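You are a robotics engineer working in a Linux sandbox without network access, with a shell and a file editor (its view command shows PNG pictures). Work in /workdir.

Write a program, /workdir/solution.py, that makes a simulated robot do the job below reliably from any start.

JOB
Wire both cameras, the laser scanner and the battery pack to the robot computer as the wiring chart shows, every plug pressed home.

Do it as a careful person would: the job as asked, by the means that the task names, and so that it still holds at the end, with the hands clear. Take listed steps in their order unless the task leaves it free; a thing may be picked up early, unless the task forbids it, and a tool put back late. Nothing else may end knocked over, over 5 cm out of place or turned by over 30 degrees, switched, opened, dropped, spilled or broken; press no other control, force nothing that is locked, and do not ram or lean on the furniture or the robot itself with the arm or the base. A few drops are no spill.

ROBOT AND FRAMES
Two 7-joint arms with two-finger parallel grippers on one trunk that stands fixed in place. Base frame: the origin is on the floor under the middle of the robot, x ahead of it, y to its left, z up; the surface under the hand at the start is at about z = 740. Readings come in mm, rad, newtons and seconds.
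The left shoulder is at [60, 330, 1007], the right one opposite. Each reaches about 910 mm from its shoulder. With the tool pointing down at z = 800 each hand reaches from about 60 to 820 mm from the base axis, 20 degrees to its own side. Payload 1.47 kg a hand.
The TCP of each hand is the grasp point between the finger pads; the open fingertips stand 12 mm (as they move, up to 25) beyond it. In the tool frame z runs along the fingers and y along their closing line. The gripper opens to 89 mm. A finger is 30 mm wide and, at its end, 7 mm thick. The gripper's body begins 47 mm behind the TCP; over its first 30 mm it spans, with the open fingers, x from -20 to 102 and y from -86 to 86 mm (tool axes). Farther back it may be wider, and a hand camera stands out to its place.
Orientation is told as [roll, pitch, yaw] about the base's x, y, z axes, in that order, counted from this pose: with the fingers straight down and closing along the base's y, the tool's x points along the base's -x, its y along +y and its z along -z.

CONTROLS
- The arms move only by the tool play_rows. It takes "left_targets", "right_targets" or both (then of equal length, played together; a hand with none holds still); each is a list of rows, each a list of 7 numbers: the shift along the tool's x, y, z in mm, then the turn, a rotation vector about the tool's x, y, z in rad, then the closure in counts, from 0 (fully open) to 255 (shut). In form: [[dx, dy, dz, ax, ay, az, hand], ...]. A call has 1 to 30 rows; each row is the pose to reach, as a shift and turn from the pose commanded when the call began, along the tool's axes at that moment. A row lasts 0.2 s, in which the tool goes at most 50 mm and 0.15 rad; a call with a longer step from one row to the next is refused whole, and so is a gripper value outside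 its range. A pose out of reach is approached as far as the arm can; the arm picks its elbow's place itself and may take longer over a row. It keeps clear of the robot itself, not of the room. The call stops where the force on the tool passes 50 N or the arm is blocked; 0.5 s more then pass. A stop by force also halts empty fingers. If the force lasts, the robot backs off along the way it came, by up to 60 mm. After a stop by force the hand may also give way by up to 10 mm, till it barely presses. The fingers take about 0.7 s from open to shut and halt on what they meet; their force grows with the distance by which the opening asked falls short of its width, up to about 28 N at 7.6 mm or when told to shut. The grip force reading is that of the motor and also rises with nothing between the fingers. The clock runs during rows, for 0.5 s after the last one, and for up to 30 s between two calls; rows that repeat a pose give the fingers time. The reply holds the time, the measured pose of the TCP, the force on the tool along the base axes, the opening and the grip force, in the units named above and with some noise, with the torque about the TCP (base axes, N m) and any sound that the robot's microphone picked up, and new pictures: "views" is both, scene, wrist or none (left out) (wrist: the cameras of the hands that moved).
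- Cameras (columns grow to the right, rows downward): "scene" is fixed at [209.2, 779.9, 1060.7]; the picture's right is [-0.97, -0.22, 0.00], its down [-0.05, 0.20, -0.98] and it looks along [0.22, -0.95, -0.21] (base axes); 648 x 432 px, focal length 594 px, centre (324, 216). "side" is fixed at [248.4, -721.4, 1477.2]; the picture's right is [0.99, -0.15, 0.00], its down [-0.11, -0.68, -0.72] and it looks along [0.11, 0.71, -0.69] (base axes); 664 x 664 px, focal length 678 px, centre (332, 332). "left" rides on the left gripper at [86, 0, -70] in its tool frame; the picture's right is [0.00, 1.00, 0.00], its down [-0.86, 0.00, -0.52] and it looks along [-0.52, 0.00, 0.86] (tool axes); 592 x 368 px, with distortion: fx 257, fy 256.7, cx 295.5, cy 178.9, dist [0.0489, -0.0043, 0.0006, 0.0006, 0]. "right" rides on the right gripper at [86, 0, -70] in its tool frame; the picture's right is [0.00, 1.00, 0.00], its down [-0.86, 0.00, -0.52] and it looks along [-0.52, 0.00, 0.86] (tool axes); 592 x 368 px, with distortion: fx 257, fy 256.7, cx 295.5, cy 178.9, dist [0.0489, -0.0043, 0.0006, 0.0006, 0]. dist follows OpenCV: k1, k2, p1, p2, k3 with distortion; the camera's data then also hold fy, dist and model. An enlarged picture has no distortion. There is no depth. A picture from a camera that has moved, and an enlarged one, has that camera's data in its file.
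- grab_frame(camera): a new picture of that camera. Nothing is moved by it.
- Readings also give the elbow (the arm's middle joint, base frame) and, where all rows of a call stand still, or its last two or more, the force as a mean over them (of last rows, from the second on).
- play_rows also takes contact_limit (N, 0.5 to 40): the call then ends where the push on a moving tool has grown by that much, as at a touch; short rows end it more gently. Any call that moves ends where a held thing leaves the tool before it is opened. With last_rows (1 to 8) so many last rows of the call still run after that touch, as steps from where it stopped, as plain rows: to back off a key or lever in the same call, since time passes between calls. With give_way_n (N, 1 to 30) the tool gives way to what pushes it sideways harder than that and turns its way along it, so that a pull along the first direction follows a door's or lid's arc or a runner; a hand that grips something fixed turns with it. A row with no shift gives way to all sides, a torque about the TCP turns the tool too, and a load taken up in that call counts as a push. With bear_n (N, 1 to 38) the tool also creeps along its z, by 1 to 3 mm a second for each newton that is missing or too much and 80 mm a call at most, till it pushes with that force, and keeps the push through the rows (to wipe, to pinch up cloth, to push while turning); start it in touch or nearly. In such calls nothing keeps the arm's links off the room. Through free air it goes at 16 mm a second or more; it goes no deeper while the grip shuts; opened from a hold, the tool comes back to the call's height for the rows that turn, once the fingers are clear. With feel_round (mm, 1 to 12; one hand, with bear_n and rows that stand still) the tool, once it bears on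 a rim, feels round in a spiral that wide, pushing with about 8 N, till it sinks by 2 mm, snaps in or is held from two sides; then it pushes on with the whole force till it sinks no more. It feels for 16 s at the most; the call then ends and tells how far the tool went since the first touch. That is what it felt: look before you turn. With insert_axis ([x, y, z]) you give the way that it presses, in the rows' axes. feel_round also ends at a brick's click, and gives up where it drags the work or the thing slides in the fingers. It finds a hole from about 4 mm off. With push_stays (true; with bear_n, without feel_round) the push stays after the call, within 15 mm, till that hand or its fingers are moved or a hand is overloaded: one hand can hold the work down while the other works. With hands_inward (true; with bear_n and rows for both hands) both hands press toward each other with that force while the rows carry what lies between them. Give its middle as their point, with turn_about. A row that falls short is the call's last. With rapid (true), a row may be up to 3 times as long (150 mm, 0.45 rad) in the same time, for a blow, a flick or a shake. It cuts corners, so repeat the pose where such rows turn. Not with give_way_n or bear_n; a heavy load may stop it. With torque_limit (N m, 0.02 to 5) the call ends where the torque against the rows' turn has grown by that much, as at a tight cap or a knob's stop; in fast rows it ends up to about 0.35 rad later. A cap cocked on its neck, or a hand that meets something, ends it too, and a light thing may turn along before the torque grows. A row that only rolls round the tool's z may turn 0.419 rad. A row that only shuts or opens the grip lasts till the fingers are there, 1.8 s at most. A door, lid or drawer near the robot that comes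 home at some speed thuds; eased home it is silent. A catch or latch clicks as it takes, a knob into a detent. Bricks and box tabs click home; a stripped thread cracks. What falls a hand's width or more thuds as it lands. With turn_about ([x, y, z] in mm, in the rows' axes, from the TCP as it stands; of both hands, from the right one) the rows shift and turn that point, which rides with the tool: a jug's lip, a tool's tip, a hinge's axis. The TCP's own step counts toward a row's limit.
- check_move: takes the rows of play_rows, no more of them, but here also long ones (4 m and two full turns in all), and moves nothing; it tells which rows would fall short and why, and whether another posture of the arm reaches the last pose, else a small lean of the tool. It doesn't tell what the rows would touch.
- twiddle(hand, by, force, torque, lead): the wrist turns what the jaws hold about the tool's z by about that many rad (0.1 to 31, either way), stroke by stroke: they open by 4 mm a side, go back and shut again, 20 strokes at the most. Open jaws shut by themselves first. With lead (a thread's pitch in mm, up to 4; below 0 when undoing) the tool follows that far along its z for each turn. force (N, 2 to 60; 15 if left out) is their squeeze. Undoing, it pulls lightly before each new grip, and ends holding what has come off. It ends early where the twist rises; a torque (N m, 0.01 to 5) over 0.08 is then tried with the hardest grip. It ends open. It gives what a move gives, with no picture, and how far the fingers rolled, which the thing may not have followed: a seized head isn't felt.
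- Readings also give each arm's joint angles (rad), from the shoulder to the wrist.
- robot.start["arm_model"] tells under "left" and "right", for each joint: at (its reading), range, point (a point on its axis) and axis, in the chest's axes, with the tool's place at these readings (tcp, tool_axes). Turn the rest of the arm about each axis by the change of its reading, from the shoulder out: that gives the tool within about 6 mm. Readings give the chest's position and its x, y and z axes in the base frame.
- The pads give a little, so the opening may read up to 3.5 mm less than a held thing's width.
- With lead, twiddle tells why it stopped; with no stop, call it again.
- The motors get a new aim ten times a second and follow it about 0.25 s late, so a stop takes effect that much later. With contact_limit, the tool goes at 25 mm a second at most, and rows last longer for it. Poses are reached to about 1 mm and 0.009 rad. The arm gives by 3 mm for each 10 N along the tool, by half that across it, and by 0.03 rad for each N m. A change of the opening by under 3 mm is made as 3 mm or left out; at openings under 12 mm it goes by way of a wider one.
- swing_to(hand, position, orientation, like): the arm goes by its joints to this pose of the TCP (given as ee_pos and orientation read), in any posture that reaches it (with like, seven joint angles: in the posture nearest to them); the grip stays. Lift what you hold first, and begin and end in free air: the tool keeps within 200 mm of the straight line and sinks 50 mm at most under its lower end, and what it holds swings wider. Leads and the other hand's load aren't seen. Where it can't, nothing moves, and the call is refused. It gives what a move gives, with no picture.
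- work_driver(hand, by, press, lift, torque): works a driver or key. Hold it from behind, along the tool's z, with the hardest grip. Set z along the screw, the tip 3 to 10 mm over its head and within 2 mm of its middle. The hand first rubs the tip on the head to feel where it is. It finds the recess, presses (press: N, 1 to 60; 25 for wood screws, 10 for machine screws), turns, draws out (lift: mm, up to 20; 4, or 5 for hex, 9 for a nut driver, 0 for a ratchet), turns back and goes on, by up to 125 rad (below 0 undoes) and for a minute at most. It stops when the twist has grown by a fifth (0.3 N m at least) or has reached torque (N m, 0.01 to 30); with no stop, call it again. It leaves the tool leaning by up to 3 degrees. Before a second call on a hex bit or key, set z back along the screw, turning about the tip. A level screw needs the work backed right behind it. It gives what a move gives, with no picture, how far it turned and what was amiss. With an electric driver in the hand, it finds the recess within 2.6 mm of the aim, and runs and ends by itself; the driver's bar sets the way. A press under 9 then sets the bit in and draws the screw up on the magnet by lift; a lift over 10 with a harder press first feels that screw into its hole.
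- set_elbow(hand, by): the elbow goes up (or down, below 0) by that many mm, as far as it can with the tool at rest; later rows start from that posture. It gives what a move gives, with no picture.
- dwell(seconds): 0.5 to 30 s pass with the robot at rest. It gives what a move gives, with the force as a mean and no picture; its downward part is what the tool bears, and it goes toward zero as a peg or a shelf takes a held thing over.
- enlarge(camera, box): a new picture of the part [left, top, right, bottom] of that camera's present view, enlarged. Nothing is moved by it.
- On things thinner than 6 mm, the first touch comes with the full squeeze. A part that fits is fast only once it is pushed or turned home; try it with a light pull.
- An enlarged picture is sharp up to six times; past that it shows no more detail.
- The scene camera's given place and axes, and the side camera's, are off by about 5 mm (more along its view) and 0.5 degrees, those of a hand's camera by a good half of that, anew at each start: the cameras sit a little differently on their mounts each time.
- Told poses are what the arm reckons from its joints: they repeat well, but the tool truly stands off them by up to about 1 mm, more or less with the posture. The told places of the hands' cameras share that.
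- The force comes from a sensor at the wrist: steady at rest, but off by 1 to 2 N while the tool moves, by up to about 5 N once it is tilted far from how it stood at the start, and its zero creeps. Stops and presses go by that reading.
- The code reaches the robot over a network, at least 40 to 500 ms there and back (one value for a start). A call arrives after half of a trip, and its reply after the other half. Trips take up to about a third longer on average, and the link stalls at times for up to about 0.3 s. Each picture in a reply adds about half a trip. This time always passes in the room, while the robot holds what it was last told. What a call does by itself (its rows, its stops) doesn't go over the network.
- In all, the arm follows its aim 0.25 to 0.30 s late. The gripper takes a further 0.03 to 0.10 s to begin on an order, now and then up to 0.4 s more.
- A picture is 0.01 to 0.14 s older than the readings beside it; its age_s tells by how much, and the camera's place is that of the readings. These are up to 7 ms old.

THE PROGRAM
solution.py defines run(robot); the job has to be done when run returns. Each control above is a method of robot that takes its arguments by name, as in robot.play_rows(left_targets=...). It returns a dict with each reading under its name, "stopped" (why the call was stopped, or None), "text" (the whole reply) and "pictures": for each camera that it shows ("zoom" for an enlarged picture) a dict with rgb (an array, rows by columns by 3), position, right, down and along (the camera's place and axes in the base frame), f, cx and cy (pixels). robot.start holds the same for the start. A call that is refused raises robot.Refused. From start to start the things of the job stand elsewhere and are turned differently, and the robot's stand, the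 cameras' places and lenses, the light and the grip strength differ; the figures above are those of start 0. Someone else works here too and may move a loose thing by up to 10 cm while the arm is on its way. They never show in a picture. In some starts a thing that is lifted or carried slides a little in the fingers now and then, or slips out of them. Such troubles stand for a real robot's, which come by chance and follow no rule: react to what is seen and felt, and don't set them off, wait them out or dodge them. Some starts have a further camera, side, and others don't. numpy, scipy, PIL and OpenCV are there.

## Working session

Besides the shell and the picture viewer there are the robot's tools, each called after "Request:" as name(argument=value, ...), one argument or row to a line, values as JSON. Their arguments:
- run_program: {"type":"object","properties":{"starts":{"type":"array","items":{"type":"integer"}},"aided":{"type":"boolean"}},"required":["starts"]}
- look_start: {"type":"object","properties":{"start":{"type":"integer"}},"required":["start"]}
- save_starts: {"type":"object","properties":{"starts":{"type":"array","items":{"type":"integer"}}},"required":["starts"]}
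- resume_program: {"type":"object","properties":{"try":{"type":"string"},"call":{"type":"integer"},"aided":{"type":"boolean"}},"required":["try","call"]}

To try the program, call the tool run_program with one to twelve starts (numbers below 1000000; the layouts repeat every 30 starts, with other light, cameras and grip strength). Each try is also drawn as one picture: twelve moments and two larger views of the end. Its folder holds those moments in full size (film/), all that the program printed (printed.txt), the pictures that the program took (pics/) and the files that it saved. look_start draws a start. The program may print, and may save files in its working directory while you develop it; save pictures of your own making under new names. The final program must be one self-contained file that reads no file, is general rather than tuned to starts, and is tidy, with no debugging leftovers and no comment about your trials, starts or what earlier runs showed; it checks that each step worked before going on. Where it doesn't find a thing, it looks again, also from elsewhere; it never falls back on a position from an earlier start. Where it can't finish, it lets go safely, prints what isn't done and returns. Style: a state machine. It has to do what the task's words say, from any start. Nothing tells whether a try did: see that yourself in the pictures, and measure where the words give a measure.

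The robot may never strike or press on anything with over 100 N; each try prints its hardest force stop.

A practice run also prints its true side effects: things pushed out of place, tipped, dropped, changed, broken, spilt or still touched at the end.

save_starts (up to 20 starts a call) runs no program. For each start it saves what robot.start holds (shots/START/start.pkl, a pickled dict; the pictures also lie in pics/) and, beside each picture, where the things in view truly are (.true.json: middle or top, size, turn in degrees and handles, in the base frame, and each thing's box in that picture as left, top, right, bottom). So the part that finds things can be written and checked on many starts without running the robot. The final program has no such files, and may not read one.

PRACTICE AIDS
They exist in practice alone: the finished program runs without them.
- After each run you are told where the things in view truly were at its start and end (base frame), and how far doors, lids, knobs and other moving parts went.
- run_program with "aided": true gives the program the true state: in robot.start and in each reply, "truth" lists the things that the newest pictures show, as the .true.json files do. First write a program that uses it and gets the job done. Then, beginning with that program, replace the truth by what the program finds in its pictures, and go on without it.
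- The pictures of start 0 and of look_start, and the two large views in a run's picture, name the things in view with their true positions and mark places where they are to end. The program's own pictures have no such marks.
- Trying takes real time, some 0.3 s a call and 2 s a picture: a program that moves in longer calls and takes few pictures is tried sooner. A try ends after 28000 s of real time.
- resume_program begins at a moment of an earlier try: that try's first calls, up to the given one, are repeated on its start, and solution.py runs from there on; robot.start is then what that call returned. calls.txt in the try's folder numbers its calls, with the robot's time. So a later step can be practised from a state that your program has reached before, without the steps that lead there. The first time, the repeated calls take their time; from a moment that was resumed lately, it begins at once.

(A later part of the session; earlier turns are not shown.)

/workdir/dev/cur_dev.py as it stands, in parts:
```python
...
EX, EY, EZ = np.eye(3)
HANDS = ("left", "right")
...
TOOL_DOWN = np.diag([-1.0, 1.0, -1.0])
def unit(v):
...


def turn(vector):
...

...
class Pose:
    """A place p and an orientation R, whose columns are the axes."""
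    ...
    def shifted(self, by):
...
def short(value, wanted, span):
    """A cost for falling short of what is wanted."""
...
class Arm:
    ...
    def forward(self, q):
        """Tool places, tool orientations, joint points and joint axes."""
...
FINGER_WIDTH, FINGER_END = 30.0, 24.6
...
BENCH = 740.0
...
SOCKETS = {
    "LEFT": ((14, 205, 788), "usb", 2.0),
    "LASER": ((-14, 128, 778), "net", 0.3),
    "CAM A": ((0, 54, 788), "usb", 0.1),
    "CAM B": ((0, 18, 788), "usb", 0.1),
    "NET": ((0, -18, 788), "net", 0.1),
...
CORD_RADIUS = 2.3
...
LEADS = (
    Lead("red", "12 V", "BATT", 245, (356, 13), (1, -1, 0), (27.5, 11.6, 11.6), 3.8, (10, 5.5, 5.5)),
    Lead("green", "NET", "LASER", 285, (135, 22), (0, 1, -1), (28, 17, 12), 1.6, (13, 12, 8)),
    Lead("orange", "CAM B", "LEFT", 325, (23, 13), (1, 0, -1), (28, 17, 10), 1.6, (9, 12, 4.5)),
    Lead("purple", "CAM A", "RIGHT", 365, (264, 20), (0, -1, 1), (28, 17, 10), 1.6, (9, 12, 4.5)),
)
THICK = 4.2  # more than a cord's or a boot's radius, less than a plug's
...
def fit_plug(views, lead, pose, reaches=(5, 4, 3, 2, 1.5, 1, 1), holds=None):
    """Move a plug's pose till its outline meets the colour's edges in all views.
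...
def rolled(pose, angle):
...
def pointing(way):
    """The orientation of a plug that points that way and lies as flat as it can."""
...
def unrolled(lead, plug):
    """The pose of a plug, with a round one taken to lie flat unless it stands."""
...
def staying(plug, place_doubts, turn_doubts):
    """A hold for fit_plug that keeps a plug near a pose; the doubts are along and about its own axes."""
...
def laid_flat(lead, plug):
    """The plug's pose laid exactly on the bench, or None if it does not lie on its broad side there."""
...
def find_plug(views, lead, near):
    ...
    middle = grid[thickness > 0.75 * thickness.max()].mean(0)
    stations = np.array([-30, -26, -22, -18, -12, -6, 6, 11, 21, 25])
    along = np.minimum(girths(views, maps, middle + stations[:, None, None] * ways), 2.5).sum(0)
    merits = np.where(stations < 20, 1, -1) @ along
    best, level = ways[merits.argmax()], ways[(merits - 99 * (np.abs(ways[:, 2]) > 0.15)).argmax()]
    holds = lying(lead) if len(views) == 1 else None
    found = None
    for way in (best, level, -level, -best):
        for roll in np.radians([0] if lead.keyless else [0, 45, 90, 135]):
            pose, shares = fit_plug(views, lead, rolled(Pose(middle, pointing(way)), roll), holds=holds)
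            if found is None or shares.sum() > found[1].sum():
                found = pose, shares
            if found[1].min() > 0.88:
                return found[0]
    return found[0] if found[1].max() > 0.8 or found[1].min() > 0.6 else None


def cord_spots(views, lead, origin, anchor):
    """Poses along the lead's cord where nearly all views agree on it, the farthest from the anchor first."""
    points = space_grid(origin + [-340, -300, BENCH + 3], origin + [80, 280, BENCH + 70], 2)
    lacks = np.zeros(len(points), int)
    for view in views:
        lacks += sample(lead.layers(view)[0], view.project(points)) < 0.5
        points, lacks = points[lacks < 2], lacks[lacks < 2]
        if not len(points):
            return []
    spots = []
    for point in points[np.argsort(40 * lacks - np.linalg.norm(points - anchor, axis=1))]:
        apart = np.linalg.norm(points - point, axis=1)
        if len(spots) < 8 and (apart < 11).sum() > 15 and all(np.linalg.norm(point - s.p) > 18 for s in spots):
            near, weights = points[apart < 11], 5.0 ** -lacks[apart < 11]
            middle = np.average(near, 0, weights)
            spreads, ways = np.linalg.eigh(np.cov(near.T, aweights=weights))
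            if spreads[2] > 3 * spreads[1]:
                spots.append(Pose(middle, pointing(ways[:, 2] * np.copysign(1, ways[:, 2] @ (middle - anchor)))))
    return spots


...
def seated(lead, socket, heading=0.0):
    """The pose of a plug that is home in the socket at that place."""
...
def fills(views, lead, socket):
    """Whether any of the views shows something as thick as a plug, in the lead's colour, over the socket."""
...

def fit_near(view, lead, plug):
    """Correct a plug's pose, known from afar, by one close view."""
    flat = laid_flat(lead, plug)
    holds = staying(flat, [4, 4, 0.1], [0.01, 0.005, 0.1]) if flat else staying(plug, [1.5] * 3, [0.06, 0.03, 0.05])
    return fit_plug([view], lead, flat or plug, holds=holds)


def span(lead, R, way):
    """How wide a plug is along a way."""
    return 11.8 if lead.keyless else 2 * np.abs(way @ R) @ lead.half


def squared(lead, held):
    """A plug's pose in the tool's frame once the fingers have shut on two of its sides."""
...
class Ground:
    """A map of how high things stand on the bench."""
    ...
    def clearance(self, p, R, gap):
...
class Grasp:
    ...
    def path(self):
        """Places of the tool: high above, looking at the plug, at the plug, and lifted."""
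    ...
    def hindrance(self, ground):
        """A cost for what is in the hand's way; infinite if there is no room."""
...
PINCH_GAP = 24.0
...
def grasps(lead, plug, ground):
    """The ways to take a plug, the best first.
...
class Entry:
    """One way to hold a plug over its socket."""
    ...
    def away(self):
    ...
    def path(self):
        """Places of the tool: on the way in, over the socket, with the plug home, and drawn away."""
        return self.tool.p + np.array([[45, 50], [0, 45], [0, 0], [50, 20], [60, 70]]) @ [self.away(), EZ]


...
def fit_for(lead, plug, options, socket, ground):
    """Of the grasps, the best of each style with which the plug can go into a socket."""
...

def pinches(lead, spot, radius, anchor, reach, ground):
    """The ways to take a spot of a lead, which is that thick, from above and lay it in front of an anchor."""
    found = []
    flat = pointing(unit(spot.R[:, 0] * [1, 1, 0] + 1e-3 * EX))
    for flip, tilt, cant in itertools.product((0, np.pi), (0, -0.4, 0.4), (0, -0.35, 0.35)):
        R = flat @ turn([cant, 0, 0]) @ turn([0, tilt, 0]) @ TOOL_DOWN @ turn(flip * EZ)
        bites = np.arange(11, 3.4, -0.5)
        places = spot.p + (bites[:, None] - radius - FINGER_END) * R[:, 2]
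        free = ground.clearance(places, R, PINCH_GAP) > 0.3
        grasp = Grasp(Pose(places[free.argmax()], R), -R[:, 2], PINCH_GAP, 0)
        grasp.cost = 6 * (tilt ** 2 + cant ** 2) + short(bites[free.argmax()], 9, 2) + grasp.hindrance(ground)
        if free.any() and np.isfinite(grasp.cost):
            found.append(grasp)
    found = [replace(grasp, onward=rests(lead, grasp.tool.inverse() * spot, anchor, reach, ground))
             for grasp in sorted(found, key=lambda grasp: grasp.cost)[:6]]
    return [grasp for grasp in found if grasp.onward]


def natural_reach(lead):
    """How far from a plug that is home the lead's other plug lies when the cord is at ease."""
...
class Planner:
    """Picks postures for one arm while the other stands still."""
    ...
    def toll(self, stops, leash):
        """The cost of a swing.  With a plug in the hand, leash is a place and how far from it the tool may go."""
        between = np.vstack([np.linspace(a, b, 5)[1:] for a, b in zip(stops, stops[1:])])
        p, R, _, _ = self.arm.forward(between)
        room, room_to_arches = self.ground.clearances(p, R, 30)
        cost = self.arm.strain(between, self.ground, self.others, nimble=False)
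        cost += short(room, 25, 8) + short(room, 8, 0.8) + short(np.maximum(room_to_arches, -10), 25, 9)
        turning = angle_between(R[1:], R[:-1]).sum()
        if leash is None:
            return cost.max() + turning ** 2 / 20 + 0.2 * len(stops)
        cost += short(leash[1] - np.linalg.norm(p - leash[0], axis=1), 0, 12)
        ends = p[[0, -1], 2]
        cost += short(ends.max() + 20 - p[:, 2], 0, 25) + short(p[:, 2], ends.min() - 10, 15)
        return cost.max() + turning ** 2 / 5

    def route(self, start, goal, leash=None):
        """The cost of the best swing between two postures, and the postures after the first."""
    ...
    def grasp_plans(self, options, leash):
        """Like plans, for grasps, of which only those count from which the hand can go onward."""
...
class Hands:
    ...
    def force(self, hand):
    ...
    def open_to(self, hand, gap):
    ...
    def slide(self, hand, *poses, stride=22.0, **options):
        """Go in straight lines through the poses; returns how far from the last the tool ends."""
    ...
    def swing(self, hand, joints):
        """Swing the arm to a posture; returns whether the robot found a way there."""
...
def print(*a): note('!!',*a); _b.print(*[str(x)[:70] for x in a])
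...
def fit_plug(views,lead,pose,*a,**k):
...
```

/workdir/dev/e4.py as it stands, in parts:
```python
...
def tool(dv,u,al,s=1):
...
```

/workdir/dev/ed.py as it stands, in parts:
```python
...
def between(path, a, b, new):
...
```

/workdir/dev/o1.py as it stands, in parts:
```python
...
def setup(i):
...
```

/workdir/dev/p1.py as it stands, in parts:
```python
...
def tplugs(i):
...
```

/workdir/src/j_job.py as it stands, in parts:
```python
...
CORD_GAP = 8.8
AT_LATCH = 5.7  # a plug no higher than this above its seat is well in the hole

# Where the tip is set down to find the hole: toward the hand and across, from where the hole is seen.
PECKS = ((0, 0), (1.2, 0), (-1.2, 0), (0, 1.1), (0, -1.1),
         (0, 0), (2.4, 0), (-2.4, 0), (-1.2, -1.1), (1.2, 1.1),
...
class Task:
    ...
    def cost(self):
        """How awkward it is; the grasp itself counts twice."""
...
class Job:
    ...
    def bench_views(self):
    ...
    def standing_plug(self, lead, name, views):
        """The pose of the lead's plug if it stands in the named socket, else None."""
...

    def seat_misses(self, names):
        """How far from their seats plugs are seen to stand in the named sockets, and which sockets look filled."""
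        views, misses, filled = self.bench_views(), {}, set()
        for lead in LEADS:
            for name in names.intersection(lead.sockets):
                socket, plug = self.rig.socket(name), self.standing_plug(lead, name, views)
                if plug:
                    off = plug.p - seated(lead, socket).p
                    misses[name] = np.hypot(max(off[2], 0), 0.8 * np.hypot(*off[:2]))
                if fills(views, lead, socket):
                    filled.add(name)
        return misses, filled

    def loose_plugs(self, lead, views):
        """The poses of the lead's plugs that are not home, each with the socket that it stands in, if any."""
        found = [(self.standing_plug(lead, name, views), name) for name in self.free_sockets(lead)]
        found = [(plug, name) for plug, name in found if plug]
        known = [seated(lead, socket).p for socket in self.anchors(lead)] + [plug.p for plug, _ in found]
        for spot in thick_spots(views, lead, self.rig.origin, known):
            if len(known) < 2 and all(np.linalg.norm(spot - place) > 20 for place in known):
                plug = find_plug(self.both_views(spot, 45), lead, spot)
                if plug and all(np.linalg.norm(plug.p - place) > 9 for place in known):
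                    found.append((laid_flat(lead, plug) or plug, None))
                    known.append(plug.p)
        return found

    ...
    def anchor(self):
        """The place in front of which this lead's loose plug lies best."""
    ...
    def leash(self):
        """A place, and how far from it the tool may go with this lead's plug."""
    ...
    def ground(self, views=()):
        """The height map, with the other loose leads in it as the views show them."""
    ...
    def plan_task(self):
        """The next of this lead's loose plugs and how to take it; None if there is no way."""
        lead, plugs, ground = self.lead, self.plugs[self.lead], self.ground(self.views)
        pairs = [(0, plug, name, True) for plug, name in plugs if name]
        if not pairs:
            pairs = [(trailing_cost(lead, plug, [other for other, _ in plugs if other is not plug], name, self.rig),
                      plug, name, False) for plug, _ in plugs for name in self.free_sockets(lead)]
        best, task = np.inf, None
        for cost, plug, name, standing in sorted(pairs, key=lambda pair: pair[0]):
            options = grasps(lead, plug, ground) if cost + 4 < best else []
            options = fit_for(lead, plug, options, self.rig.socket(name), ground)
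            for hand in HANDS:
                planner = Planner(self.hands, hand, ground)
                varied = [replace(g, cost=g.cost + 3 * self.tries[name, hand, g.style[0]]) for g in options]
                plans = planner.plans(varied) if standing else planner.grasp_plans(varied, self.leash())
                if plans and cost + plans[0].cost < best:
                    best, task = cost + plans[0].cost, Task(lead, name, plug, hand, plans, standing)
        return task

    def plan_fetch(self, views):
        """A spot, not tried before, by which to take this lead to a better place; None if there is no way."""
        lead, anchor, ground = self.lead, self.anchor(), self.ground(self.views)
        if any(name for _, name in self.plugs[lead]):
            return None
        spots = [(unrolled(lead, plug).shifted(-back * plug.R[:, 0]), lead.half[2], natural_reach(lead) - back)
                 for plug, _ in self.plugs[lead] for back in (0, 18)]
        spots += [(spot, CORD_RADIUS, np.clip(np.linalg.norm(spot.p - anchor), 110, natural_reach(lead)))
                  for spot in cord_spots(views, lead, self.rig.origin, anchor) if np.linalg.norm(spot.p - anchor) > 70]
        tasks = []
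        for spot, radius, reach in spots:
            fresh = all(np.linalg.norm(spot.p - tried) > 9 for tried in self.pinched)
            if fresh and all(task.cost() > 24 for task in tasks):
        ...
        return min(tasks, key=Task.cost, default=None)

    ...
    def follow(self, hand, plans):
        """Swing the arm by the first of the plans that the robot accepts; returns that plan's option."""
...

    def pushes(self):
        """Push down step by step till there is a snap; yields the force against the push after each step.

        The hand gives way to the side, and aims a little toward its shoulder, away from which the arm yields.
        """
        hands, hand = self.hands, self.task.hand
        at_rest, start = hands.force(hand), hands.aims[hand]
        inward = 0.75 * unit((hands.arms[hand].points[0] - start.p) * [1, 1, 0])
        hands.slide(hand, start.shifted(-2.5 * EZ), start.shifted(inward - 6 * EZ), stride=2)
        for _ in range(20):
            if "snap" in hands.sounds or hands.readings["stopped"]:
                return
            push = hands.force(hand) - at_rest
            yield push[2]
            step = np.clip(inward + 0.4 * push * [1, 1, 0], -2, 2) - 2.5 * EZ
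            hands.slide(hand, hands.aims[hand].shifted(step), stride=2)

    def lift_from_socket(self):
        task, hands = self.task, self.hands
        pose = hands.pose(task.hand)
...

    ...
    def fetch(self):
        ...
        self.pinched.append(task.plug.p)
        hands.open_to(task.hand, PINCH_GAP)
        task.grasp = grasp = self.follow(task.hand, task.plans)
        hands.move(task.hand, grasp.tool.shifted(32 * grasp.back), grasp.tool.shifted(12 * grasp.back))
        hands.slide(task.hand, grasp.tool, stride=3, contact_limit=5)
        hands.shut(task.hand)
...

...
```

View /tmp/m.jpg

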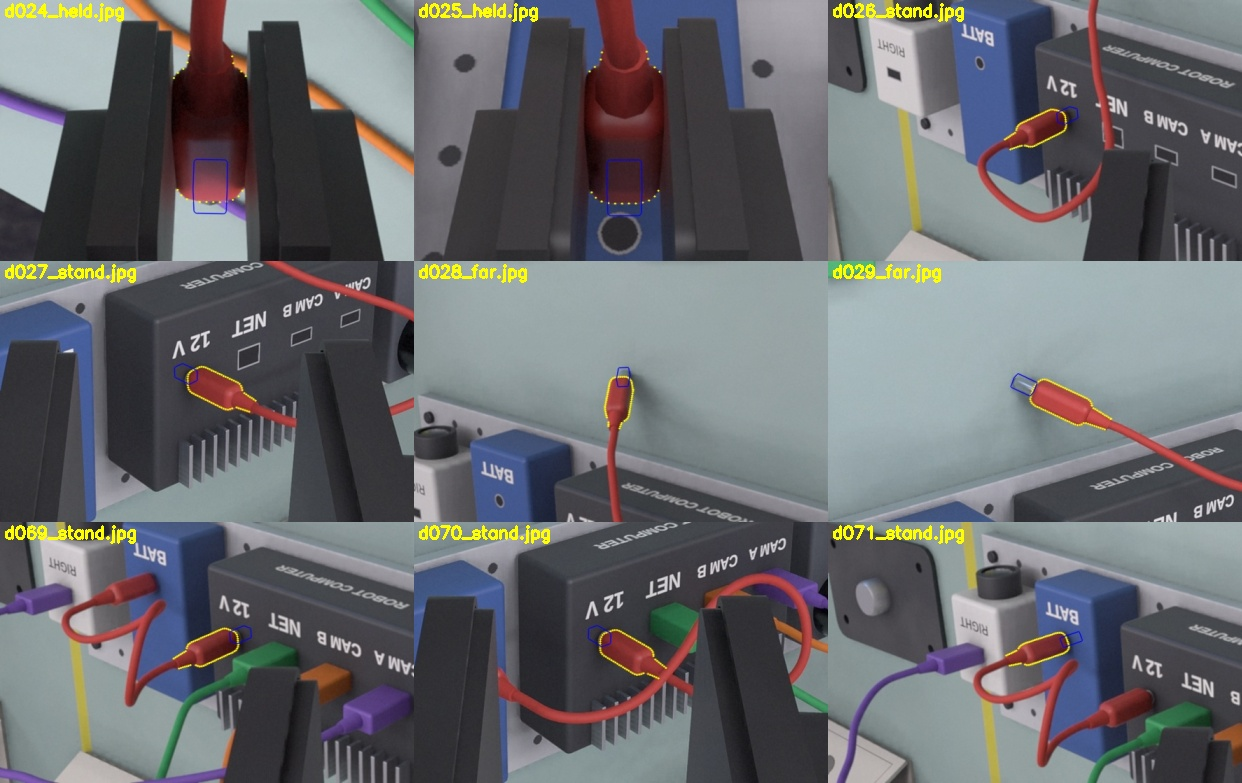

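```bash
cd /workdir && cat > dev/c2.py <<'EOF'
import re,glob,numpy as np,sys,collections
np.set_printoptions(precision=1,suppress=True,linewidth=200)
R=collections.defaultdict(list)
for f in sorted(glob.glob('runs/0[1-9]*_start*/log.txt')):
    if int(f[5:8])<int(sys.argv[1]): continue
    for l in open(f):
        m=re.match(r'\s+standing (\w+) \[(.*?)\] \[(.*?)\] true-est\[(.*?)\] (\w+)',l)
        if m: R[m[1]].append((np.array(m[2].split(),float),np.array(m[4].split(),float),eval(m[3]),f[5:16],m[5]))
for k,v in R.items():
    e=np.array([x[0] for x in v]); t=np.array([x[1] for x in v])
    print(k,len(v),'est z',np.percentile(e[:,2],[0,5,50,90,95,100]),'true z',np.percentile(t[:,2],[0,5,50,90,95,100]),'err sd',(e-t).std(0).round(2),'xy',np.percentile(np.hypot(e[:,0],e[:,1]),[50,90,95,100]))
    m=np.median(t[:,2])
    for x in v:
        if x[0][2]>1.0 or x[1][2]>m+1.0: print('    ',*x)
EOF
python dev/c2.py 14; grep -l "heard: pop" runs/01[4-8]*/log.txt | while read f; do echo $f $(grep -c "heard: pop" $f); grep -B2 "heard: pop" $f | grep -v '# off' | sed 's/  */ /g; s/ q\[[^]]*\]//; s/ M\[[^]]*\]//' | cut -c1-140; done
```

```text
red 68 est z [-1.1 -0.7  0.2  1.1  1.6  2. ] true z [-1.1 -0.9  0.1  1.3  1.8  2.9] err sd [0.6 0.7 0.9] xy [0.8 1.3 1.5 2.4]
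     [-0.5 -0.4  1.7] [-0.2 -0.5 -0.2] (0.53, 0.61) 014_start19 d053
     [-0.3  0.1  1.4] [-0.2 -0.5 -0.2] (0.64, 0.65) 014_start19 d055
     [-0.5  0.8  0.8] [-0.8  0.6  2. ] (0.63, 0.87) 014_start20 d049
     [-0.7  0.3  0.9] [-0.8  0.6  2. ] (0.7, 0.66) 014_start20 d051
     [-1.5  1.9  1.1] [-1.1 -0.9  0.8] (0.78, 0.75) 015_start23 d054
     [-0.2 -0.8  0. ] [-0.2 -0.2  1.3] (0.79, 0.87) 015_start29 d049
     [-0.8 -0.6 -0.4] [-0.2 -0.2  1.3] (0.43, 0.38) 015_start29 d065
     [-1.2 -0.   1.1] [-0.9  0.  -0.8] (0.9, 0.91) 017_start63 d049
     [0.6 0.5 2. ] [ 0.2 -0.2 -0.2] (0.25, 0.46) 017_start64 d049
     [-0.3  0.   1.9] [ 0.2 -0.2 -0.2] (0.34, 0.42) 017_start64 d051
     [-1.1  0.1 -0.5] [-0.9 -0.2  1.5] (0.81, 0.79) 018_start65 d065
     [0.3 0.5 0.6] [0.1 0.8 1.5] (0.67, 0.66) 018_start65 d110
     [0.  1.2 0.3] [0.1 0.8 1.4] (0.72, 0.76) 018_start65 d151
     [-0.1  0.5  1.5] [0.1 1.6 2.9] (0.61, 0.67) 018_start70 d026
     [ 0.3 -0.8  1.9] [ 0.1 -0.5  2.4] (0.77, 0.74) 018_start70 d069
green 69 est z [-1.6 -1.1  0.   1.1  1.3  1.3] true z [-1.7 -0.8  0.1  1.   1.7  2.2] err sd [0.7 0.6 0.9] xy [0.7 1.2 1.5 2.3]
     [-0.2  0.   1.3] [ 1.4 -0.5  0.3] (0.6, 0.83) 014_start17 d090
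     [-0.5 -0.1  1.2] [-0.2 -0.5  0.1] (0.38, 0.48) 014_start19 d057
     [ 0.5 -0.1  1.3] [-0.2 -0.5  0.1] (0.83, 0.95) 014_start19 d059
     [-0.7  0.1  0.3] [-0.8  0.6  2.2] (0.94, 0.99) 014_start20 d053
     [-0.9  0.3  0.6] [-0.8  0.6  2.2] (0.82, 0.58) 014_start20 d055
     [-0.2 -1.2 -0.2] [-0.2 -0.2  1.5] (0.91, 0.95) 015_start29 d053
     [ 0.5 -1.2 -0.6] [-0.2 -0.2  1.5] (0.91, 0.91) 015_start29 d055
     [ 0.  -0.6  1.2] [ 0.2 -0.2  0. ] (0.37, 0.37) 017_start64 d053
     [-0.3 -0.6  1.1] [ 0.2 -0.2  0. ] (0.4, 0.4) 017_start64 d055
     [-0.3 -0.3  1.3] [ 0.1 -0.2  1.7] (0.75, 0.47) 018_start65 d114
     [-0.9 -0.6  1.3] [-0.9 -1.2  1.7] (0.97, 0.83) 018_start65 d155
     [-0.2  1.5  1.2] [0.1 0.8 1.7] (0.74, 0.64) 018_start65 d157
orange 72 est z [-1.7 -1.1 -0.2  1.1  1.3  1.5] true z [-1.  -0.7  0.1  0.7  1.2  2.2] err sd [0.7 0.7 1. ] xy [0.7 1.5 1.9 4. ]
     [-1.4 -3.   1.3] [ 0.4 -1.5 -0.7] (0.38, 0.76) 014_start17 d082
     [-1.7 -3.6  1.4] [ 0.4 -2.5 -0.7] (0.51, 0.85) 014_start17 d102
     [-0.2 -0.5  1.3] [-0.2 -0.5  0.1] (0.38, 0.46) 014_start19 d061
     [-0.4 -0.2  1.1] [-0.2 -0.5  0.1] (0.31, 0.23) 014_start19 d063
     [-0.5  0.4  0.1] [-0.8  0.6  2.2] (0.67, 0.85) 014_start20 d057
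     [-0.8  0.2  0.5] [-0.8  0.6  2.2] (0.87, 0.89) 014_start20 d059
     [-2.5  0.8  1.2] [-1.1  0.1  0.1] (0.35, 0.39) 015_start23 d062
     [-0.2 -0.6 -0.4] [-0.2 -0.2  1.5] (0.95, 0.9) 015_start29 d057
     [ 0.7 -1.2 -0.9] [-0.2 -0.2  1.5] (0.39, 0.8) 015_start29 d059
     [-0.6 -1.4  1.3] [ 0.2 -0.2 -1. ] (0.28, 0.62) 017_start64 d057
     [-0.1 -0.3  1.5] [ 0.2 -0.2  0. ] (0.41, 0.39) 017_start64 d059
     [-1.9  0.   1.2] [-1.5 -0.2 -0.4] (0.48, 0.78) 018_start68 d074
purple 75 est z [-1.4 -1.1  0.   1.1  1.5  2.1] true z [-0.9 -0.7  0.3  1.3  2.2  2.5] err sd [0.7 0.7 0.8] xy [0.8 1.8 4.3 5.7]
     [-0.2 -0.5  1.1] [-0.2 -0.5  0.1] (0.43, 0.42) 014_start19 d065
     [-0.8  0.4  1.5] [-0.2 -0.5  0.1] (0.74, 0.39) 014_start19 d067
     [-0.6  0.8  0.6] [-0.8  0.6  2.2] (0.72, 0.49) 014_start20 d061
     [-0.2  0.   0.6] [-0.8  0.6  2.2] (0.81, 0.89) 014_start20 d063
     [ 0.9 -1.6 -0. ] [ 0.8 -0.2  1.5] (0.86, 0.85) 015_start29 d063
     [0.  5.4 0.5] [0.2 5.7 2. ] (0.64, 0.72) 015_start51 d096
     [0.  5.7 1.5] [0.2 4.7 2. ] (0.8, 0.39) 015_start51 d115
     [-2.   0.1  1.2] [-0.9  0.  -0.6] (0.7, 0.27) 017_start63 d063
     [-0.4 -0.7  1.3] [ 0.2 -0.2  0. ] (0.37, 0.33) 017_start64 d063
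     [ 1.9 -3.8  1.8] [ 2.1 -4.2  2.5] (0.65, 0.75) 017_start66 d017
     [ 2.1 -4.4  1.6] [ 2.1 -4.2  2.5] (0.81, 0.82) 017_start66 d019
     [ 1.4 -4.2  2.1] [ 2.1 -4.2  2.5] (0.86, 0.89) 017_start66 d021
runs/015_start51/log.txt 1
 REFUSED right [2.7, -0.46, -1.94, 2.14, -0.42, 1.05, 0.63] [1.99, 0.32, -1.09, 2.29, -0.38, 0.79, 1.26]
 REFUSED right [2.7, -0.46, -1.94, 2.14, -0.42, 1.05, 0.63] [2.03, 0.34, -1.17, 2.28, -0.19, 0.79, 0.96]
 #442 swing r t637 p[418.4 -31.9 944.5] F[-0.7 0. -1.1] gap11.7 heard: pop
runs/017_start66/log.txt 3
 #124 play_ l t159 p[522.9 46.6 888.9] F[ 1.4 -0.4 -3.2] gap14.9 
 #125 swing l t162 p[ 502.8 167.9 1112.2] F[ 1.1 -0.2 -2.3] gap14.9 heard: pop
--
 #158 play_ l t198 p[510.8 118.2 823.4] F[-0.7 1. -1. ] gap17.2 
 #159 play_ l t200 p[510.6 118.4 832.3] F[-0.1 0.1 -1.1] gap17.2 heard: pop
--
#408 DONE fetch
 #409 swing l t532 p[439.2 75.6 866.7] F[-1.6 -0.7 0. ] gap4.3 stopped (left hand): the held thing left the tool; the commanded pose is now 
runs/018_start65/log.txt 1
#342 DONE fetch
 #343 swing l t464 p[546.8 86.1 845.1] F[ 0.4 -0.4 -0.6] gap2.7 
 #344 swing l t466 p[480.4 28.6 844.1] F[11.9 8.4 -5.9] gap3.2 heard: pop, pop
runs/018_start70/log.txt 1
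 #189 play_ l t280 p[ 535.4 -154.3 877.3] F[0.2 0.3 0.6] gap16.3 
 #190 swing l t282 p[602.9 91.9 908.7] F[0.3 0. 0.1] gap16.3 heard: pop
```

```bash
cd /workdir && cp solution.py dev/cur_dev.py && cat dev/lib.py > solution.py && cat >> solution.py <<'EOF'

def run(robot):
    st=robot.start; h='left'
    R=Rotation.from_euler("xyz", st[h+"_orientation"]).as_matrix() @ TOOL_DOWN
    up=R.T@EZ
    def go(d,c=255):
        r=robot.play_rows(left_targets=[[*map(float,up*d),0,0,0,c]]*3)
        t=[x for x in r['text'].split('\n') if 'heard' in x]
        print('d%.1f z%.1f F%.1f gap%.1f'%(d,r[h+'_ee_pos'][2],r[h+'_contact_force'][2],r[h+'_finger_gap']),*t,r['stopped'] or '')
    for d in [1.5,1.5]+[0.8]*16+[-0.8]*16: go(d)
EOF
```

```text
(no output)
```

Request:
resume_program(
  try="018_start70",
  call=186,
  aided=true,
)

```text
start 70: the program ran to its end; ended at 322 s after 34 calls; force stops 0; side effects: rig red a is still touched; picture: runs/022_start70/film.png
truly, at the start (base frame, mm): green lead middle [468.0, -15.0, 743.0]; green plug middle [465.0, 152.0, 746.0], turned 1.0 degrees; green plug middle [471.0, -182.0, 746.0], turned 1.0 degrees; red lead middle [546.0, -40.0, 743.0]; red plug middle [552.0, 106.0, 746.0], turned -3.0 degrees; red plug middle [539.0, -186.0, 746.0], turned -3.0 degrees; orange lead middle [432.0, -76.0, 743.0]; orange plug middle [427.0, 109.0, 745.0], turned 1.0 degrees; orange plug middle [437.0, -261.0, 745.0], turned 1.0 degrees; purple lead middle [375.0, -77.0, 743.0]; purple plug middle [361.0, 128.0, 745.0], turned 4.0 degrees; purple plug middle [388.0, -282.0, 745.0], turned 4.0 degrees; drive unit middle [438.0, -382.0, 771.0], turned -90.0 degrees; battery middle [545.0, -380.0, 751.0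], turned -86.0 degrees; drive unit middle [438.0, -468.0, 771.0], turned -90.0 degrees; motor board middle [545.0, -460.0, 751.0], turned -93.0 degrees
truly, at the end (base frame, mm): green lead middle [468.0, -15.0, 743.0]; green plug middle [465.0, 153.0, 746.0], turned 1.0 degrees; green plug middle [471.0, -182.0, 746.0], turned 1.0 degrees; red lead middle [599.0, -100.0, 866.0]; red plug middle [614.0, -155.0, 797.0], turned 90.0 degrees; red plug middle [625.0, -82.0, 802.0], turned -89.0 degrees; orange lead middle [432.0, -76.0, 743.0]; orange plug middle [427.0, 109.0, 745.0], turned 1.0 degrees; orange plug middle [437.0, -261.0, 745.0], turned 1.0 degrees; purple lead middle [375.0, -77.0, 743.0]; purple plug middle [361.0, 128.0, 745.0], turned 4.0 degrees; purple plug middle [388.0, -282.0, 745.0], turned 4.0 degrees; battery middle [545.0, -380.0, 751.0], turned -86.0 degrees; drive unit middle [438.0, -382.0, 771.0], turned -90.0 degrees; top deck middle [655.0, -420.0, 748.0], turned -88.0 degrees; wiring chart middle [877.0, -90.0, 873.0], turned -87.0 degrees
d1.5 z806.9 F9.7 gap11.5 
d1.5 z806.9 F7.1 gap11.5 
d0.8 z806.9 F5.9 gap11.5 
d0.8 z807.0 F4.5 gap11.5 
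d0.8 z807.0 F4.5 gap11.5 
d0.8 z807.0 F3.0 gap11.5 
d0.8 z807.0 F1.8 gap11.5 
d0.8 z807.0 F0.6 gap11.5 
d0.8 z807.1 F-0.7 gap11.5 
d0.8 z807.1 F-0.8 gap11.5 
d0.8 z807.1 F-2.2 gap11.5 
d0.8 z807.1 F-2.8 gap11.5 
d0.8 z807.2 F-3.9 gap11.5 
d0.8 z807.2 F-5.3 gap11.5 
d0.8 z807.2 F-5.3 gap11.5 
d0.8 z807.2 F-6.5 gap11.5 
d0.8 z807.3 F-7.8 gap11.5 
d0.8 z808.3 F-8.1 gap11.5 
d-0.8 z808.3 F-6.7 gap11.5 
d-0.8 z808.3 F-6.7 gap11.5 
d-0.8 z808.3 F-5.4 gap11.5 
d-0.8 z808.3 F-4.0 gap11.5 
d-0.8 z808.3 F-2.7 gap11.5 
d-0.8 z808.2 F-1.3 gap11.5 
d-0.8 z808.2 F-1.3 gap11.5 
d-0.8 z808.2 F0.1 gap11.5 
d-0.8 z808.2 F1.5 gap11.5 
d-0.8 z808.2 F2.6 gap11.5 
d-0.8 z808.1 F4.1 gap11.5 
d-0.8 z808.1 F4.2 gap11.5 
d-0.8 z808.1 F5.4 gap11.5 
d-0.8 z808.1 F5.8 gap11.5 
d-0.8 z808.0 F7.9 gap11.5 
d-0.8 z807.8 F8.4 gap11.5
```

```bash
cd /workdir && cp dev/cur_dev.py solution.py; cat runs/022_start70/printed.txt | tr '\n' ';'; echo; grep -h " standing" runs/018_start70/log.txt runs/018_start65/log.txt | sed 's/  */ /g'
```

```text
d1.5 z806.9 F9.7 gap11.5 ;d1.5 z806.9 F7.1 gap11.5 ;d0.8 z806.9 F5.9 gap11.5 ;d0.8 z807.0 F4.5 gap11.5 ;d0.8 z807.0 F4.5 gap11.5 ;d0.8 z807.0 F3.0 gap11.5 ;d0.8 z807.0 F1.8 gap11.5 ;d0.8 z807.0 F0.6 gap11.5 ;d0.8 z807.1 F-0.7 gap11.5 ;d0.8 z807.1 F-0.8 gap11.5 ;d0.8 z807.1 F-2.2 gap11.5 ;d0.8 z807.1 F-2.8 gap11.5 ;d0.8 z807.2 F-3.9 gap11.5 ;d0.8 z807.2 F-5.3 gap11.5 ;d0.8 z807.2 F-5.3 gap11.5 ;d0.8 z807.2 F-6.5 gap11.5 ;d0.8 z807.3 F-7.8 gap11.5 ;d0.8 z808.3 F-8.1 gap11.5 ;d-0.8 z808.3 F-6.7 gap11.5 ;d-0.8 z808.3 F-6.7 gap11.5 ;d-0.8 z808.3 F-5.4 gap11.5 ;d-0.8 z808.3 F-4.0 gap11.5 ;d-0.8 z808.3 F-2.7 gap11.5 ;d-0.8 z808.2 F-1.3 gap11.5 ;d-0.8 z808.2 F-1.3 gap11.5 ;d-0.8 z808.2 F0.1 gap11.5 ;d-0.8 z808.2 F1.5 gap11.5 ;d-0.8 z808.2 F2.6 gap11.5 ;d-0.8 z808.1 F4.1 gap11.5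 ;d-0.8 z808.1 F4.2 gap11.5 ;d-0.8 z808.1 F5.4 gap11.5 ;d-0.8 z808.1 F5.8 gap11.5 ;d-0.8 z808.0 F7.9 gap11.5 ;d-0.8 z807.8 F8.4 gap11.5 ;
 standing red [-0.1 0.5 1.5] [0.61, 0.67] true-est[0.1 1.6 2.9] d026
 standing red [ 0.3 -0.8 1.9] [0.77, 0.74] true-est[ 0.1 -0.5 2.4] d069
 standing red [-0.5 0.1 0.5] [0.95, 0.94] true-est[0.1 0.5 0.4] d071
 standing green [ 0.1 -0.9 -0.3] [0.89, 0.92] true-est[ 0.1 -0.5 -0.3] d073
 standing green [-0.3 -0.7 0. ] [0.92, 0.83] true-est[ 0.1 -0.5 0.7] d075
 standing orange [-0.3 -1. -0.3] [0.94, 0.52] true-est[ 0.1 -0.5 0.7] d077
 standing orange [ 0.2 -0.9 -0.6] [0.49, 0.78] true-est[ 0.1 -0.5 -0.3] d079
 standing purple [-0.7 -0.7 0.3] [0.92, 0.69] true-est[-0.9 -0.5 0.7] d081
 standing purple [-0.4 -1.1 0.1] [0.85, 0.63] true-est[ 0.1 -0.5 0.7] d083
 standing red [-1.1 0.1 -0.5] [0.81, 0.79] true-est[-0.9 -0.2 1.5] d065
 standing green None [0.0, 0.08] true-est[-5.9 -8.2 8.7] d067
 standing orange [-0.4 -0. -0.8] [0.9, 0.68] true-est[ 0.1 -0.2 0.7] d069
 standing orange [ 0.1 0.3 -1. ] [0.48, 0.91] true-est[ 0.1 -0.2 -0.3] d071
 standing green None [0.0, 0.06] true-est[-5.9 -8.2 8.7] d073
 standing red [0.3 0.5 0.6] [0.67, 0.66] true-est[0.1 0.8 1.5] d110
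 standing red [-0.5 0.2 0.2] [0.69, 0.67] true-est[-0.9 -0.2 0.5] d112
 standing green [-0.3 -0.3 1.3] [0.75, 0.47] true-est[ 0.1 -0.2 1.7] d114
 standing orange [ 0.2 0. -0.3] [0.75, 0.74] true-est[ 0.1 -0.2 0.7] d116
 standing orange [ 0.5 0. -0.5] [0.63, 0.93] true-est[ 0.1 -0.2 0.7] d118
 standing purple [ 0.3 -1.2 0.2] [0.62, 0.82] true-est[ 0.1 -1.2 0.7] d120
 standing purple [ 0.1 0.1 -0.4] [0.81, 0.47] true-est[ 0.1 -0.2 0.7] d122
 standing red [0. 1.2 0.3] [0.72, 0.76] true-est[0.1 0.8 1.4] d151
 standing red [-0.6 0.7 -0. ] [0.93, 0.91] true-est[-0.9 -0.2 0.4] d153
 standing green [-0.9 -0.6 1.3] [0.97, 0.83] true-est[-0.9 -1.2 1.7] d155
 standing green [-0.2 1.5 1.2] [0.74, 0.64] true-est[0.1 0.8 1.7] d157
 standing orange [ 0. 0.5 -0.3] [0.76, 0.75] true-est[ 0.1 -0.2 0.7] d159
 standing orange [ 0. 0.4 -0.2] [0.62, 0.93] true-est[ 0.1 -0.2 0.7] d161
 standing purple [-0. -0.7 0.2] [0.71, 0.74] true-est[ 0.1 -1.2 0.7] d163
 standing purple [ 0. 0.7 -0.6] [0.96, 0.32] true-est[ 0.1 -0.2 0.7] d165
```

```bash
cd /workdir && cat > dev/c3.py <<'EOF'
import re,glob,numpy as np,sys,collections
np.set_printoptions(precision=1,suppress=True,linewidth=200)
allm=[]
for f in sorted(glob.glob('runs/0[1-9]*_start*/log.txt')):
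    if int(f[5:8])<int(sys.argv[1]): continue
    g=[]
    for l in list(open(f))+['    #0 swing']:
        m=re.match(r'\s+standing (\w+) \[(.*?)\] \[(.*?)\] (?:true-est\[(.*?)\])? (\w+)',l)
        if m: g.append((m[1],np.array(m[2].split(),float),np.array((m[4] or '0 0 0').split(),float),m[3],m[5]))
        elif re.match(r'\s+#\d+ swing|INSPECT',l) and g:
            if len(g)>=5:
                lv=np.median([0]+[x[1][2] for x in g]); tl=np.median([x[2][2] for x in g])
                for x in g:
                    miss=np.hypot(max(x[1][2]-lv,0),0.35*np.hypot(*x[1][:2])); allm.append(miss)
                    if miss>0.95: print(f[5:16],'%.1f'%miss,x[0],x[1],x[3],'true',x[2]-[0,0,tl],x[4])
            g=[]
print(len(allm),np.percentile(allm,[50,90,95,99]))
EOF
python dev/c3.py 12
```

```text
013_start7/ 1.6 purple [-0.8 -1.1  2.2] 0.54, 0.59 true [-0.3  0.1  0. ] d070
014_start17 1.5 orange [-1.4 -3.   1.3] 0.38, 0.76 true [ 0.4 -1.5  0. ] d082
014_start17 1.8 orange [-1.7 -3.6  1.4] 0.51, 0.85 true [ 0.4 -2.5  0. ] d102
015_start23 1.0 orange [-2.5  0.8  1.2] 0.35, 0.39 true [-1.1  0.1  0. ] d062
015_start51 2.5 purple [0.  5.7 1.5] 0.8, 0.39 true [0.2 4.7 2. ] d115
017_start63 1.1 purple [-2.   0.1  1.2] 0.7, 0.27 true [-0.9  0.   0. ] d063
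018_start65 1.2 green [-0.3 -0.3  1.3] 0.75, 0.47 true [ 0.1 -0.2  1. ] d114
018_start65 1.4 green [-0.9 -0.6  1.3] 0.97, 0.83 true [-0.9 -1.2  1. ] d155
018_start65 1.3 green [-0.2  1.5  1.2] 0.74, 0.64 true [0.1 0.8 1. ] d157
018_start68 1.4 orange [-1.9  0.   1.2] 0.48, 0.78 true [-1.5 -0.2  0. ] d074
018_start70 1.9 red [ 0.3 -0.8  1.9] 0.77, 0.74 true [ 0.1 -0.5  1.7] d069
280 [0.3 0.7 0.8 1.6]
```

```bash
cd /workdir/dev && cat > o9.py <<'EOF'
from o1 import *
import o1
mode=sys.argv[2]
if mode!='old':
    Entry.path=lambda self: self.tool.p + np.array([[45, 50], [0, 45], [0, 0], [50, 20], eval(mode)]) @ [self.away(), EZ]
out=[]
for i in eval(sys.argv[1]):
    o,H,G=setup(i); row=[]
    for L in LEADS:
        Ps=sorted([P for l,P,_ in tplugs(i) if l is L],key=lambda P:P.p[1])
        for s,a in (L.sockets,L.sockets[::-1]):
            P=Pose([*(o+SOCKETS[a][0]+natural_reach(L)*np.array([-.9,.43*np.sign(SOCKETS[s][0][1]-SOCKETS[a][0][1]),0]))[:2],BENCH+L.half[2]],pointing(np.array([-.9,.43*np.sign(SOCKETS[s][0][1]-SOCKETS[a][0][1]),0])))
            G=Ground(o,{a}); W=fit_for(L,P,grasps(L,P,G),o+SOCKETS[s][0],G)
            pl=[Planner(H,h,G).grasp_plans(W,(o+SOCKETS[a][0]+38*EZ,.8*L.length+30)) for h in HANDS]
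            row.append(min([p[0].cost for p in pl if p],default=99))
    print(mode,i,o[:2],np.round(row).astype(int),flush=True)
EOF
nproc; for m in old "[60,130]" "[75,125]"; do (timeout 550 python o9.py "[21,9,8,6,5,10]" $m > "/tmp/o9_$m.txt" 2>&1 &) ; done; sleep 200; cat /tmp/o9_*
```

```text
2
1 [475. 120.   0.]
4 [625.  70.   0.]
6 [525.  70.   0.]
15 [525. -80.   0.]
[60,130] 21 [475.  72.] [ 6 17  4  6  5 18  5  8]
[60,130] 9 [475.  22.] [ 6 18  4  6  5 11  5  8]
[60,130] 8 [525. 122.] [ 6 16  5  8  8 14  5  5]
[60,130] 6 [525.  72.] [ 6 17  4  5  6 12  5  8]
[60,130] 5 [625.  72.] [ 6 16  5  9  5 10  5  5]
[60,130] 10 [625. -28.] [ 5 17  5  5  5  6  5  9]
1 [475. 120.   0.]
4 [625.  70.   0.]
6 [525.  70.   0.]
15 [525. -80.   0.]
[75,125] 21 [475.  72.] [ 6 17  4  6  5 15  5  9]
[75,125] 9 [475.  22.] [ 6 18  4  6  5 12  5  9]
[75,125] 8 [525. 122.] [ 6 16  5  8  9 20  5  5]
[75,125] 6 [525.  72.] [ 6 17  4  5  6 13  5  8]
[75,125] 5 [625.  72.] [ 6 16  5  9  5 10  5  5]
[75,125] 10 [625. -28.] [ 5 17  5  5  5  6  5  9]
1 [475. 120.   0.]
4 [625.  70.   0.]
6 [525.  70.   0.]
15 [525. -80.   0.]
old 21 [475.  72.] [ 6 17  4  6  5 14  5  6]
old 9 [475.  22.] [ 6 18  4  6  5 10  5  7]
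old 8 [525. 122.] [ 6 16  5  8  8 12  5  5]
old 6 [525.  72.] [ 6 17  4  5  6 12  5  6]
old 5 [625.  72.] [ 6 16  5  8  5 10  5  5]
old 10 [625. -28.] [ 5 17  5  5  5  6  5  8]
```

```bash
cd /workdir && cp -r src dev/src_018 && cat > /tmp/e.py <<'EOF'
import sys; sys.path.insert(0,'dev'); from ed import *
sub(G,'''        cost += short(leash[1] - np.linalg.norm(p - leash[0], axis=1), 0, 12)
        ends = p[[0, -1], 2]
        cost += short(ends.max() + 20 - p[:, 2], 0, 25) + short(p[:, 2], ends.min() - 10, 15)
        return cost.max() + turning ** 2 / 5
''','''        cost += short(leash[1] - np.linalg.norm(p - leash[0], axis=1), 0, 12)
        ends, steps = p[[0, -1], 2], np.diff(self.arm.forward(stops)[0][:, :2], axis=0)
        cost += short(ends.max() + 20 - p[:, 2], 0, 25) + short(p[:, 2], ends.min() - 10, 15)
        detour = np.linalg.norm(steps, axis=1).sum() - np.linalg.norm(steps.sum(0))
        return cost.max() + turning ** 2 / 5 + (detour / 45) ** 2
''')
sub(G,'''        """The cost of a swing.  With a plug in the hand, leash is a place and how far from it the tool may go."""
''','''        """The cost of a swing.

        With a lead in the hand, leash is a place and how far from it the tool may go.  The
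        tool should then go straight, for the stiff cord pushes its other end about.
        """
''')
sub(G,'[50, 20], [60, 70]])','[50, 20], [60, 130]])')
between(G,'def pinches(','    found = [replace(grasp, onward=rests','''def pinches(lead, spot, radius, anchor, reach, ground):
    """The ways to take a spot of a lead, which is that thick, from above and lay it in front of an anchor."""
    found = []
    flat = pointing(unit(spot.R[:, 0] * [1, 1, 0] + 1e-3 * EX))
    gaps = (PINCH_GAP, PINCH_GAP / 2) if radius < THICK else (PINCH_GAP,)
    for gap, flip, tilt, cant in itertools.product(gaps, (0, np.pi), (0, -0.4, 0.4), (0, -0.3, 0.3, -0.6, 0.6)):
        R = flat @ turn([cant, 0, 0]) @ turn([0, tilt, 0]) @ TOOL_DOWN @ turn(flip * EZ)
        bites = np.arange(11, 3.4, -0.5)
        places = spot.p + (bites[:, None] - radius - FINGER_END) * R[:, 2]
        free = ground.clearance(places, R, gap) > 0.3
        grasp = Grasp(Pose(places[free.argmax()], R), -R[:, 2], gap, 3 * (gap < PINCH_GAP))
        grasp.cost += 6 * (tilt ** 2 + cant ** 2) + short(bites[free.argmax()], 9, 2)
        grasp.cost += grasp.hindrance(ground) if free.any() else np.inf
        if np.isfinite(grasp.cost):
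            found.append(grasp)
''')
sub(F,'np.radians([0] if lead.keyless else [0, 45, 90, 135])','np.radians([0, 45] if lead.keyless else [0, 45, 90, 135])')
sub(F,'origin + [80, 280, BENCH + 70], 2)','origin + [80, 280, BENCH + 110], 2)')
sub(F,'if len(spots) < 8 and','if len(spots) < 14 and')
between(F,'def fit_near(','def span(','''def fit_near(view, lead, plug):
    """Correct a plug's pose, known from afar, by one close view; the likeliest guess that fits well is taken."""
    flat = laid_flat(lead, plug)
    guesses = [(flat, [4, 4, 0.1], [0.01, 0.005, 0.1])] if flat else []
    guesses += [(rolled(plug, roll), [1.5] * 3, [0.06, 0.03, 0.05]) for roll in (0, -0.25, 0.25, -0.5, 0.5)]
    fits = []
    for pose, *doubts in guesses:
        if all(shares[0] < 0.75 for _, shares in fits):
            fits.append(fit_plug([view], lead, pose, holds=staying(pose, *doubts)))
    return max(enumerate(fits), key=lambda numbered: numbered[1][1][0] + 0.1 * (numbered[0] == 0))[1]


''')
sub(J,'found.append((laid_flat(lead, plug) or plug, None))','found.append((plug, None))')
sub(J,'''            options = grasps(lead, plug, ground) if cost + 4 < best else []
            options = fit_for(lead, plug, options, self.rig.socket(name), ground)
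''','''            likely = laid_flat(lead, plug) or plug
            options = grasps(lead, likely, ground) if cost + 4 < best else []
            options = fit_for(lead, likely, options, self.rig.socket(name), ground)
''')
sub(J,'''        spots = [(unrolled(lead, plug).shifted(-back * plug.R[:, 0]), lead.half[2], natural_reach(lead) - back)
                 for plug, _ in self.plugs[lead] for back in (0, 18)]
        spots += [(spot, CORD_RADIUS, np.clip(np.linalg.norm(spot.p - anchor), 110, natural_reach(lead)))
                  for spot in cord_spots(views, lead, self.rig.origin, anchor) if np.linalg.norm(spot.p - anchor) > 70]
''','''        plugs = [unrolled(lead, laid_flat(lead, plug) or plug) for plug, _ in self.plugs[lead]]
        spots = [(plug.shifted(-back * plug.R[:, 0]), radius, natural_reach(lead) - back)
                 for plug in plugs for back, radius in ((0, lead.half[2]), (18, THICK))]
        spots += [(spot, CORD_RADIUS, np.clip(np.linalg.norm(spot.p - anchor), 110, natural_reach(lead)))
                  for spot in cord_spots(views, lead, self.rig.origin, anchor)
                  if np.linalg.norm(spot.p - anchor) > 70 and all(np.linalg.norm(spot.p - p.p) > 30 for p in plugs)]
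''')
sub(J,'''        hands.open_to(task.hand, PINCH_GAP)
        task.grasp = grasp = self.follow(task.hand, task.plans)
''','''        task.grasp = grasp = self.follow(task.hand, task.plans)
        hands.open_to(task.hand, grasp.gap)
''')
between(J,'    def pushes(self):','    def lift_from_socket','''    def pushes(self):
        """Push down step by step; yields the force against the push till there is a snap, then seats the plug firmly.

        The hand gives way to the side, and aims a little toward its shoulder, away from which the arm yields.
        """
        hands, hand = self.hands, self.task.hand
        at_rest, start = hands.force(hand), hands.aims[hand]
        inward = 0.75 * unit((hands.arms[hand].points[0] - start.p) * [1, 1, 0])
        hands.slide(hand, start.shifted(-2.5 * EZ), start.shifted(inward - 6 * EZ), stride=2)
        for _ in range(24):
            push = hands.force(hand) - at_rest
            if hands.readings["stopped"] or "snap" in hands.sounds and push[2] > SEATING_PUSH:
                return
            if "snap" not in hands.sounds:
                yield push[2]
            step = np.clip(inward + 0.4 * push * [1, 1, 0], -2, 2) - 2.5 * EZ
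            hands.slide(hand, hands.aims[hand].shifted(step), stride=2)

''')
sub(J,'''AT_LATCH = 5.7  # a plug no higher than this above its seat is well in the hole
''','''AT_LATCH = 5.7  # a plug no higher than this above its seat is well in the hole
SEATING_PUSH = 16.5
SEAT_TOLERANCE = 1.5
''')
between(J,'    def seat_misses(','    def loose_plugs(','''    def seat_misses(self):
        """For each plug that snapped home: how far from its seat it is seen to stand.

        A height that all plugs share is put down to the cameras.  One that is half hidden just passes.
        """
        views, offsets, misses = self.bench_views(), {}, {}
        for lead in LEADS:
            for name in self.home.intersection(lead.sockets):
                socket, plug = self.rig.socket(name), self.standing_plug(lead, name, views)
                misses[name] = SEAT_TOLERANCE - 0.1 if fills(views, lead, socket) else np.inf
                if plug:
                    offsets[name] = plug.p - seated(lead, socket).p
        level = np.median([0, 0] + [offset[2] for offset in offsets.values()])
        return {name: np.hypot(max(z - level, 0), 0.35 * np.hypot(x, y)) for name, (x, y, z) in offsets.items()}, misses

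''')
EOF
python /tmp/e.py && grep -n "def inspect" -A18 src/j_job.py
```

```text
353:    def inspect(self):
354-        """See that the plugs which snapped home are home still; where in doubt, also from elsewhere."""
355-        misses, filled = self.seat_misses(self.home)
356-        doubtful = {name for name in self.home if misses.get(name, np.inf) > 2.2}
357-        if doubtful:
358-            self.look_aside()
359-            more_misses, more_filled = self.seat_misses(doubtful)
360-            misses, filled = misses | more_misses, filled | more_filled
361-            self.watch(*HANDS)
362-        doubts = {name: misses.get(name, 2 if name in filled else 9) for name in self.home}
363-        limit = min(max(doubts.values(), default=0), 2.8) if "pop" in self.hands.sounds else 2.8
364-        self.home -= {name for name, doubt in doubts.items() if doubt >= limit}
365-        self.hands.sounds.discard("pop")
366-        self.inspected = True
367-        return self.choose
368-
369-    def search(self):
370-        """Look at a lead from other places; if no plug of it can be taken, plan to lay it out better."""
371-        self.look_aside()
```

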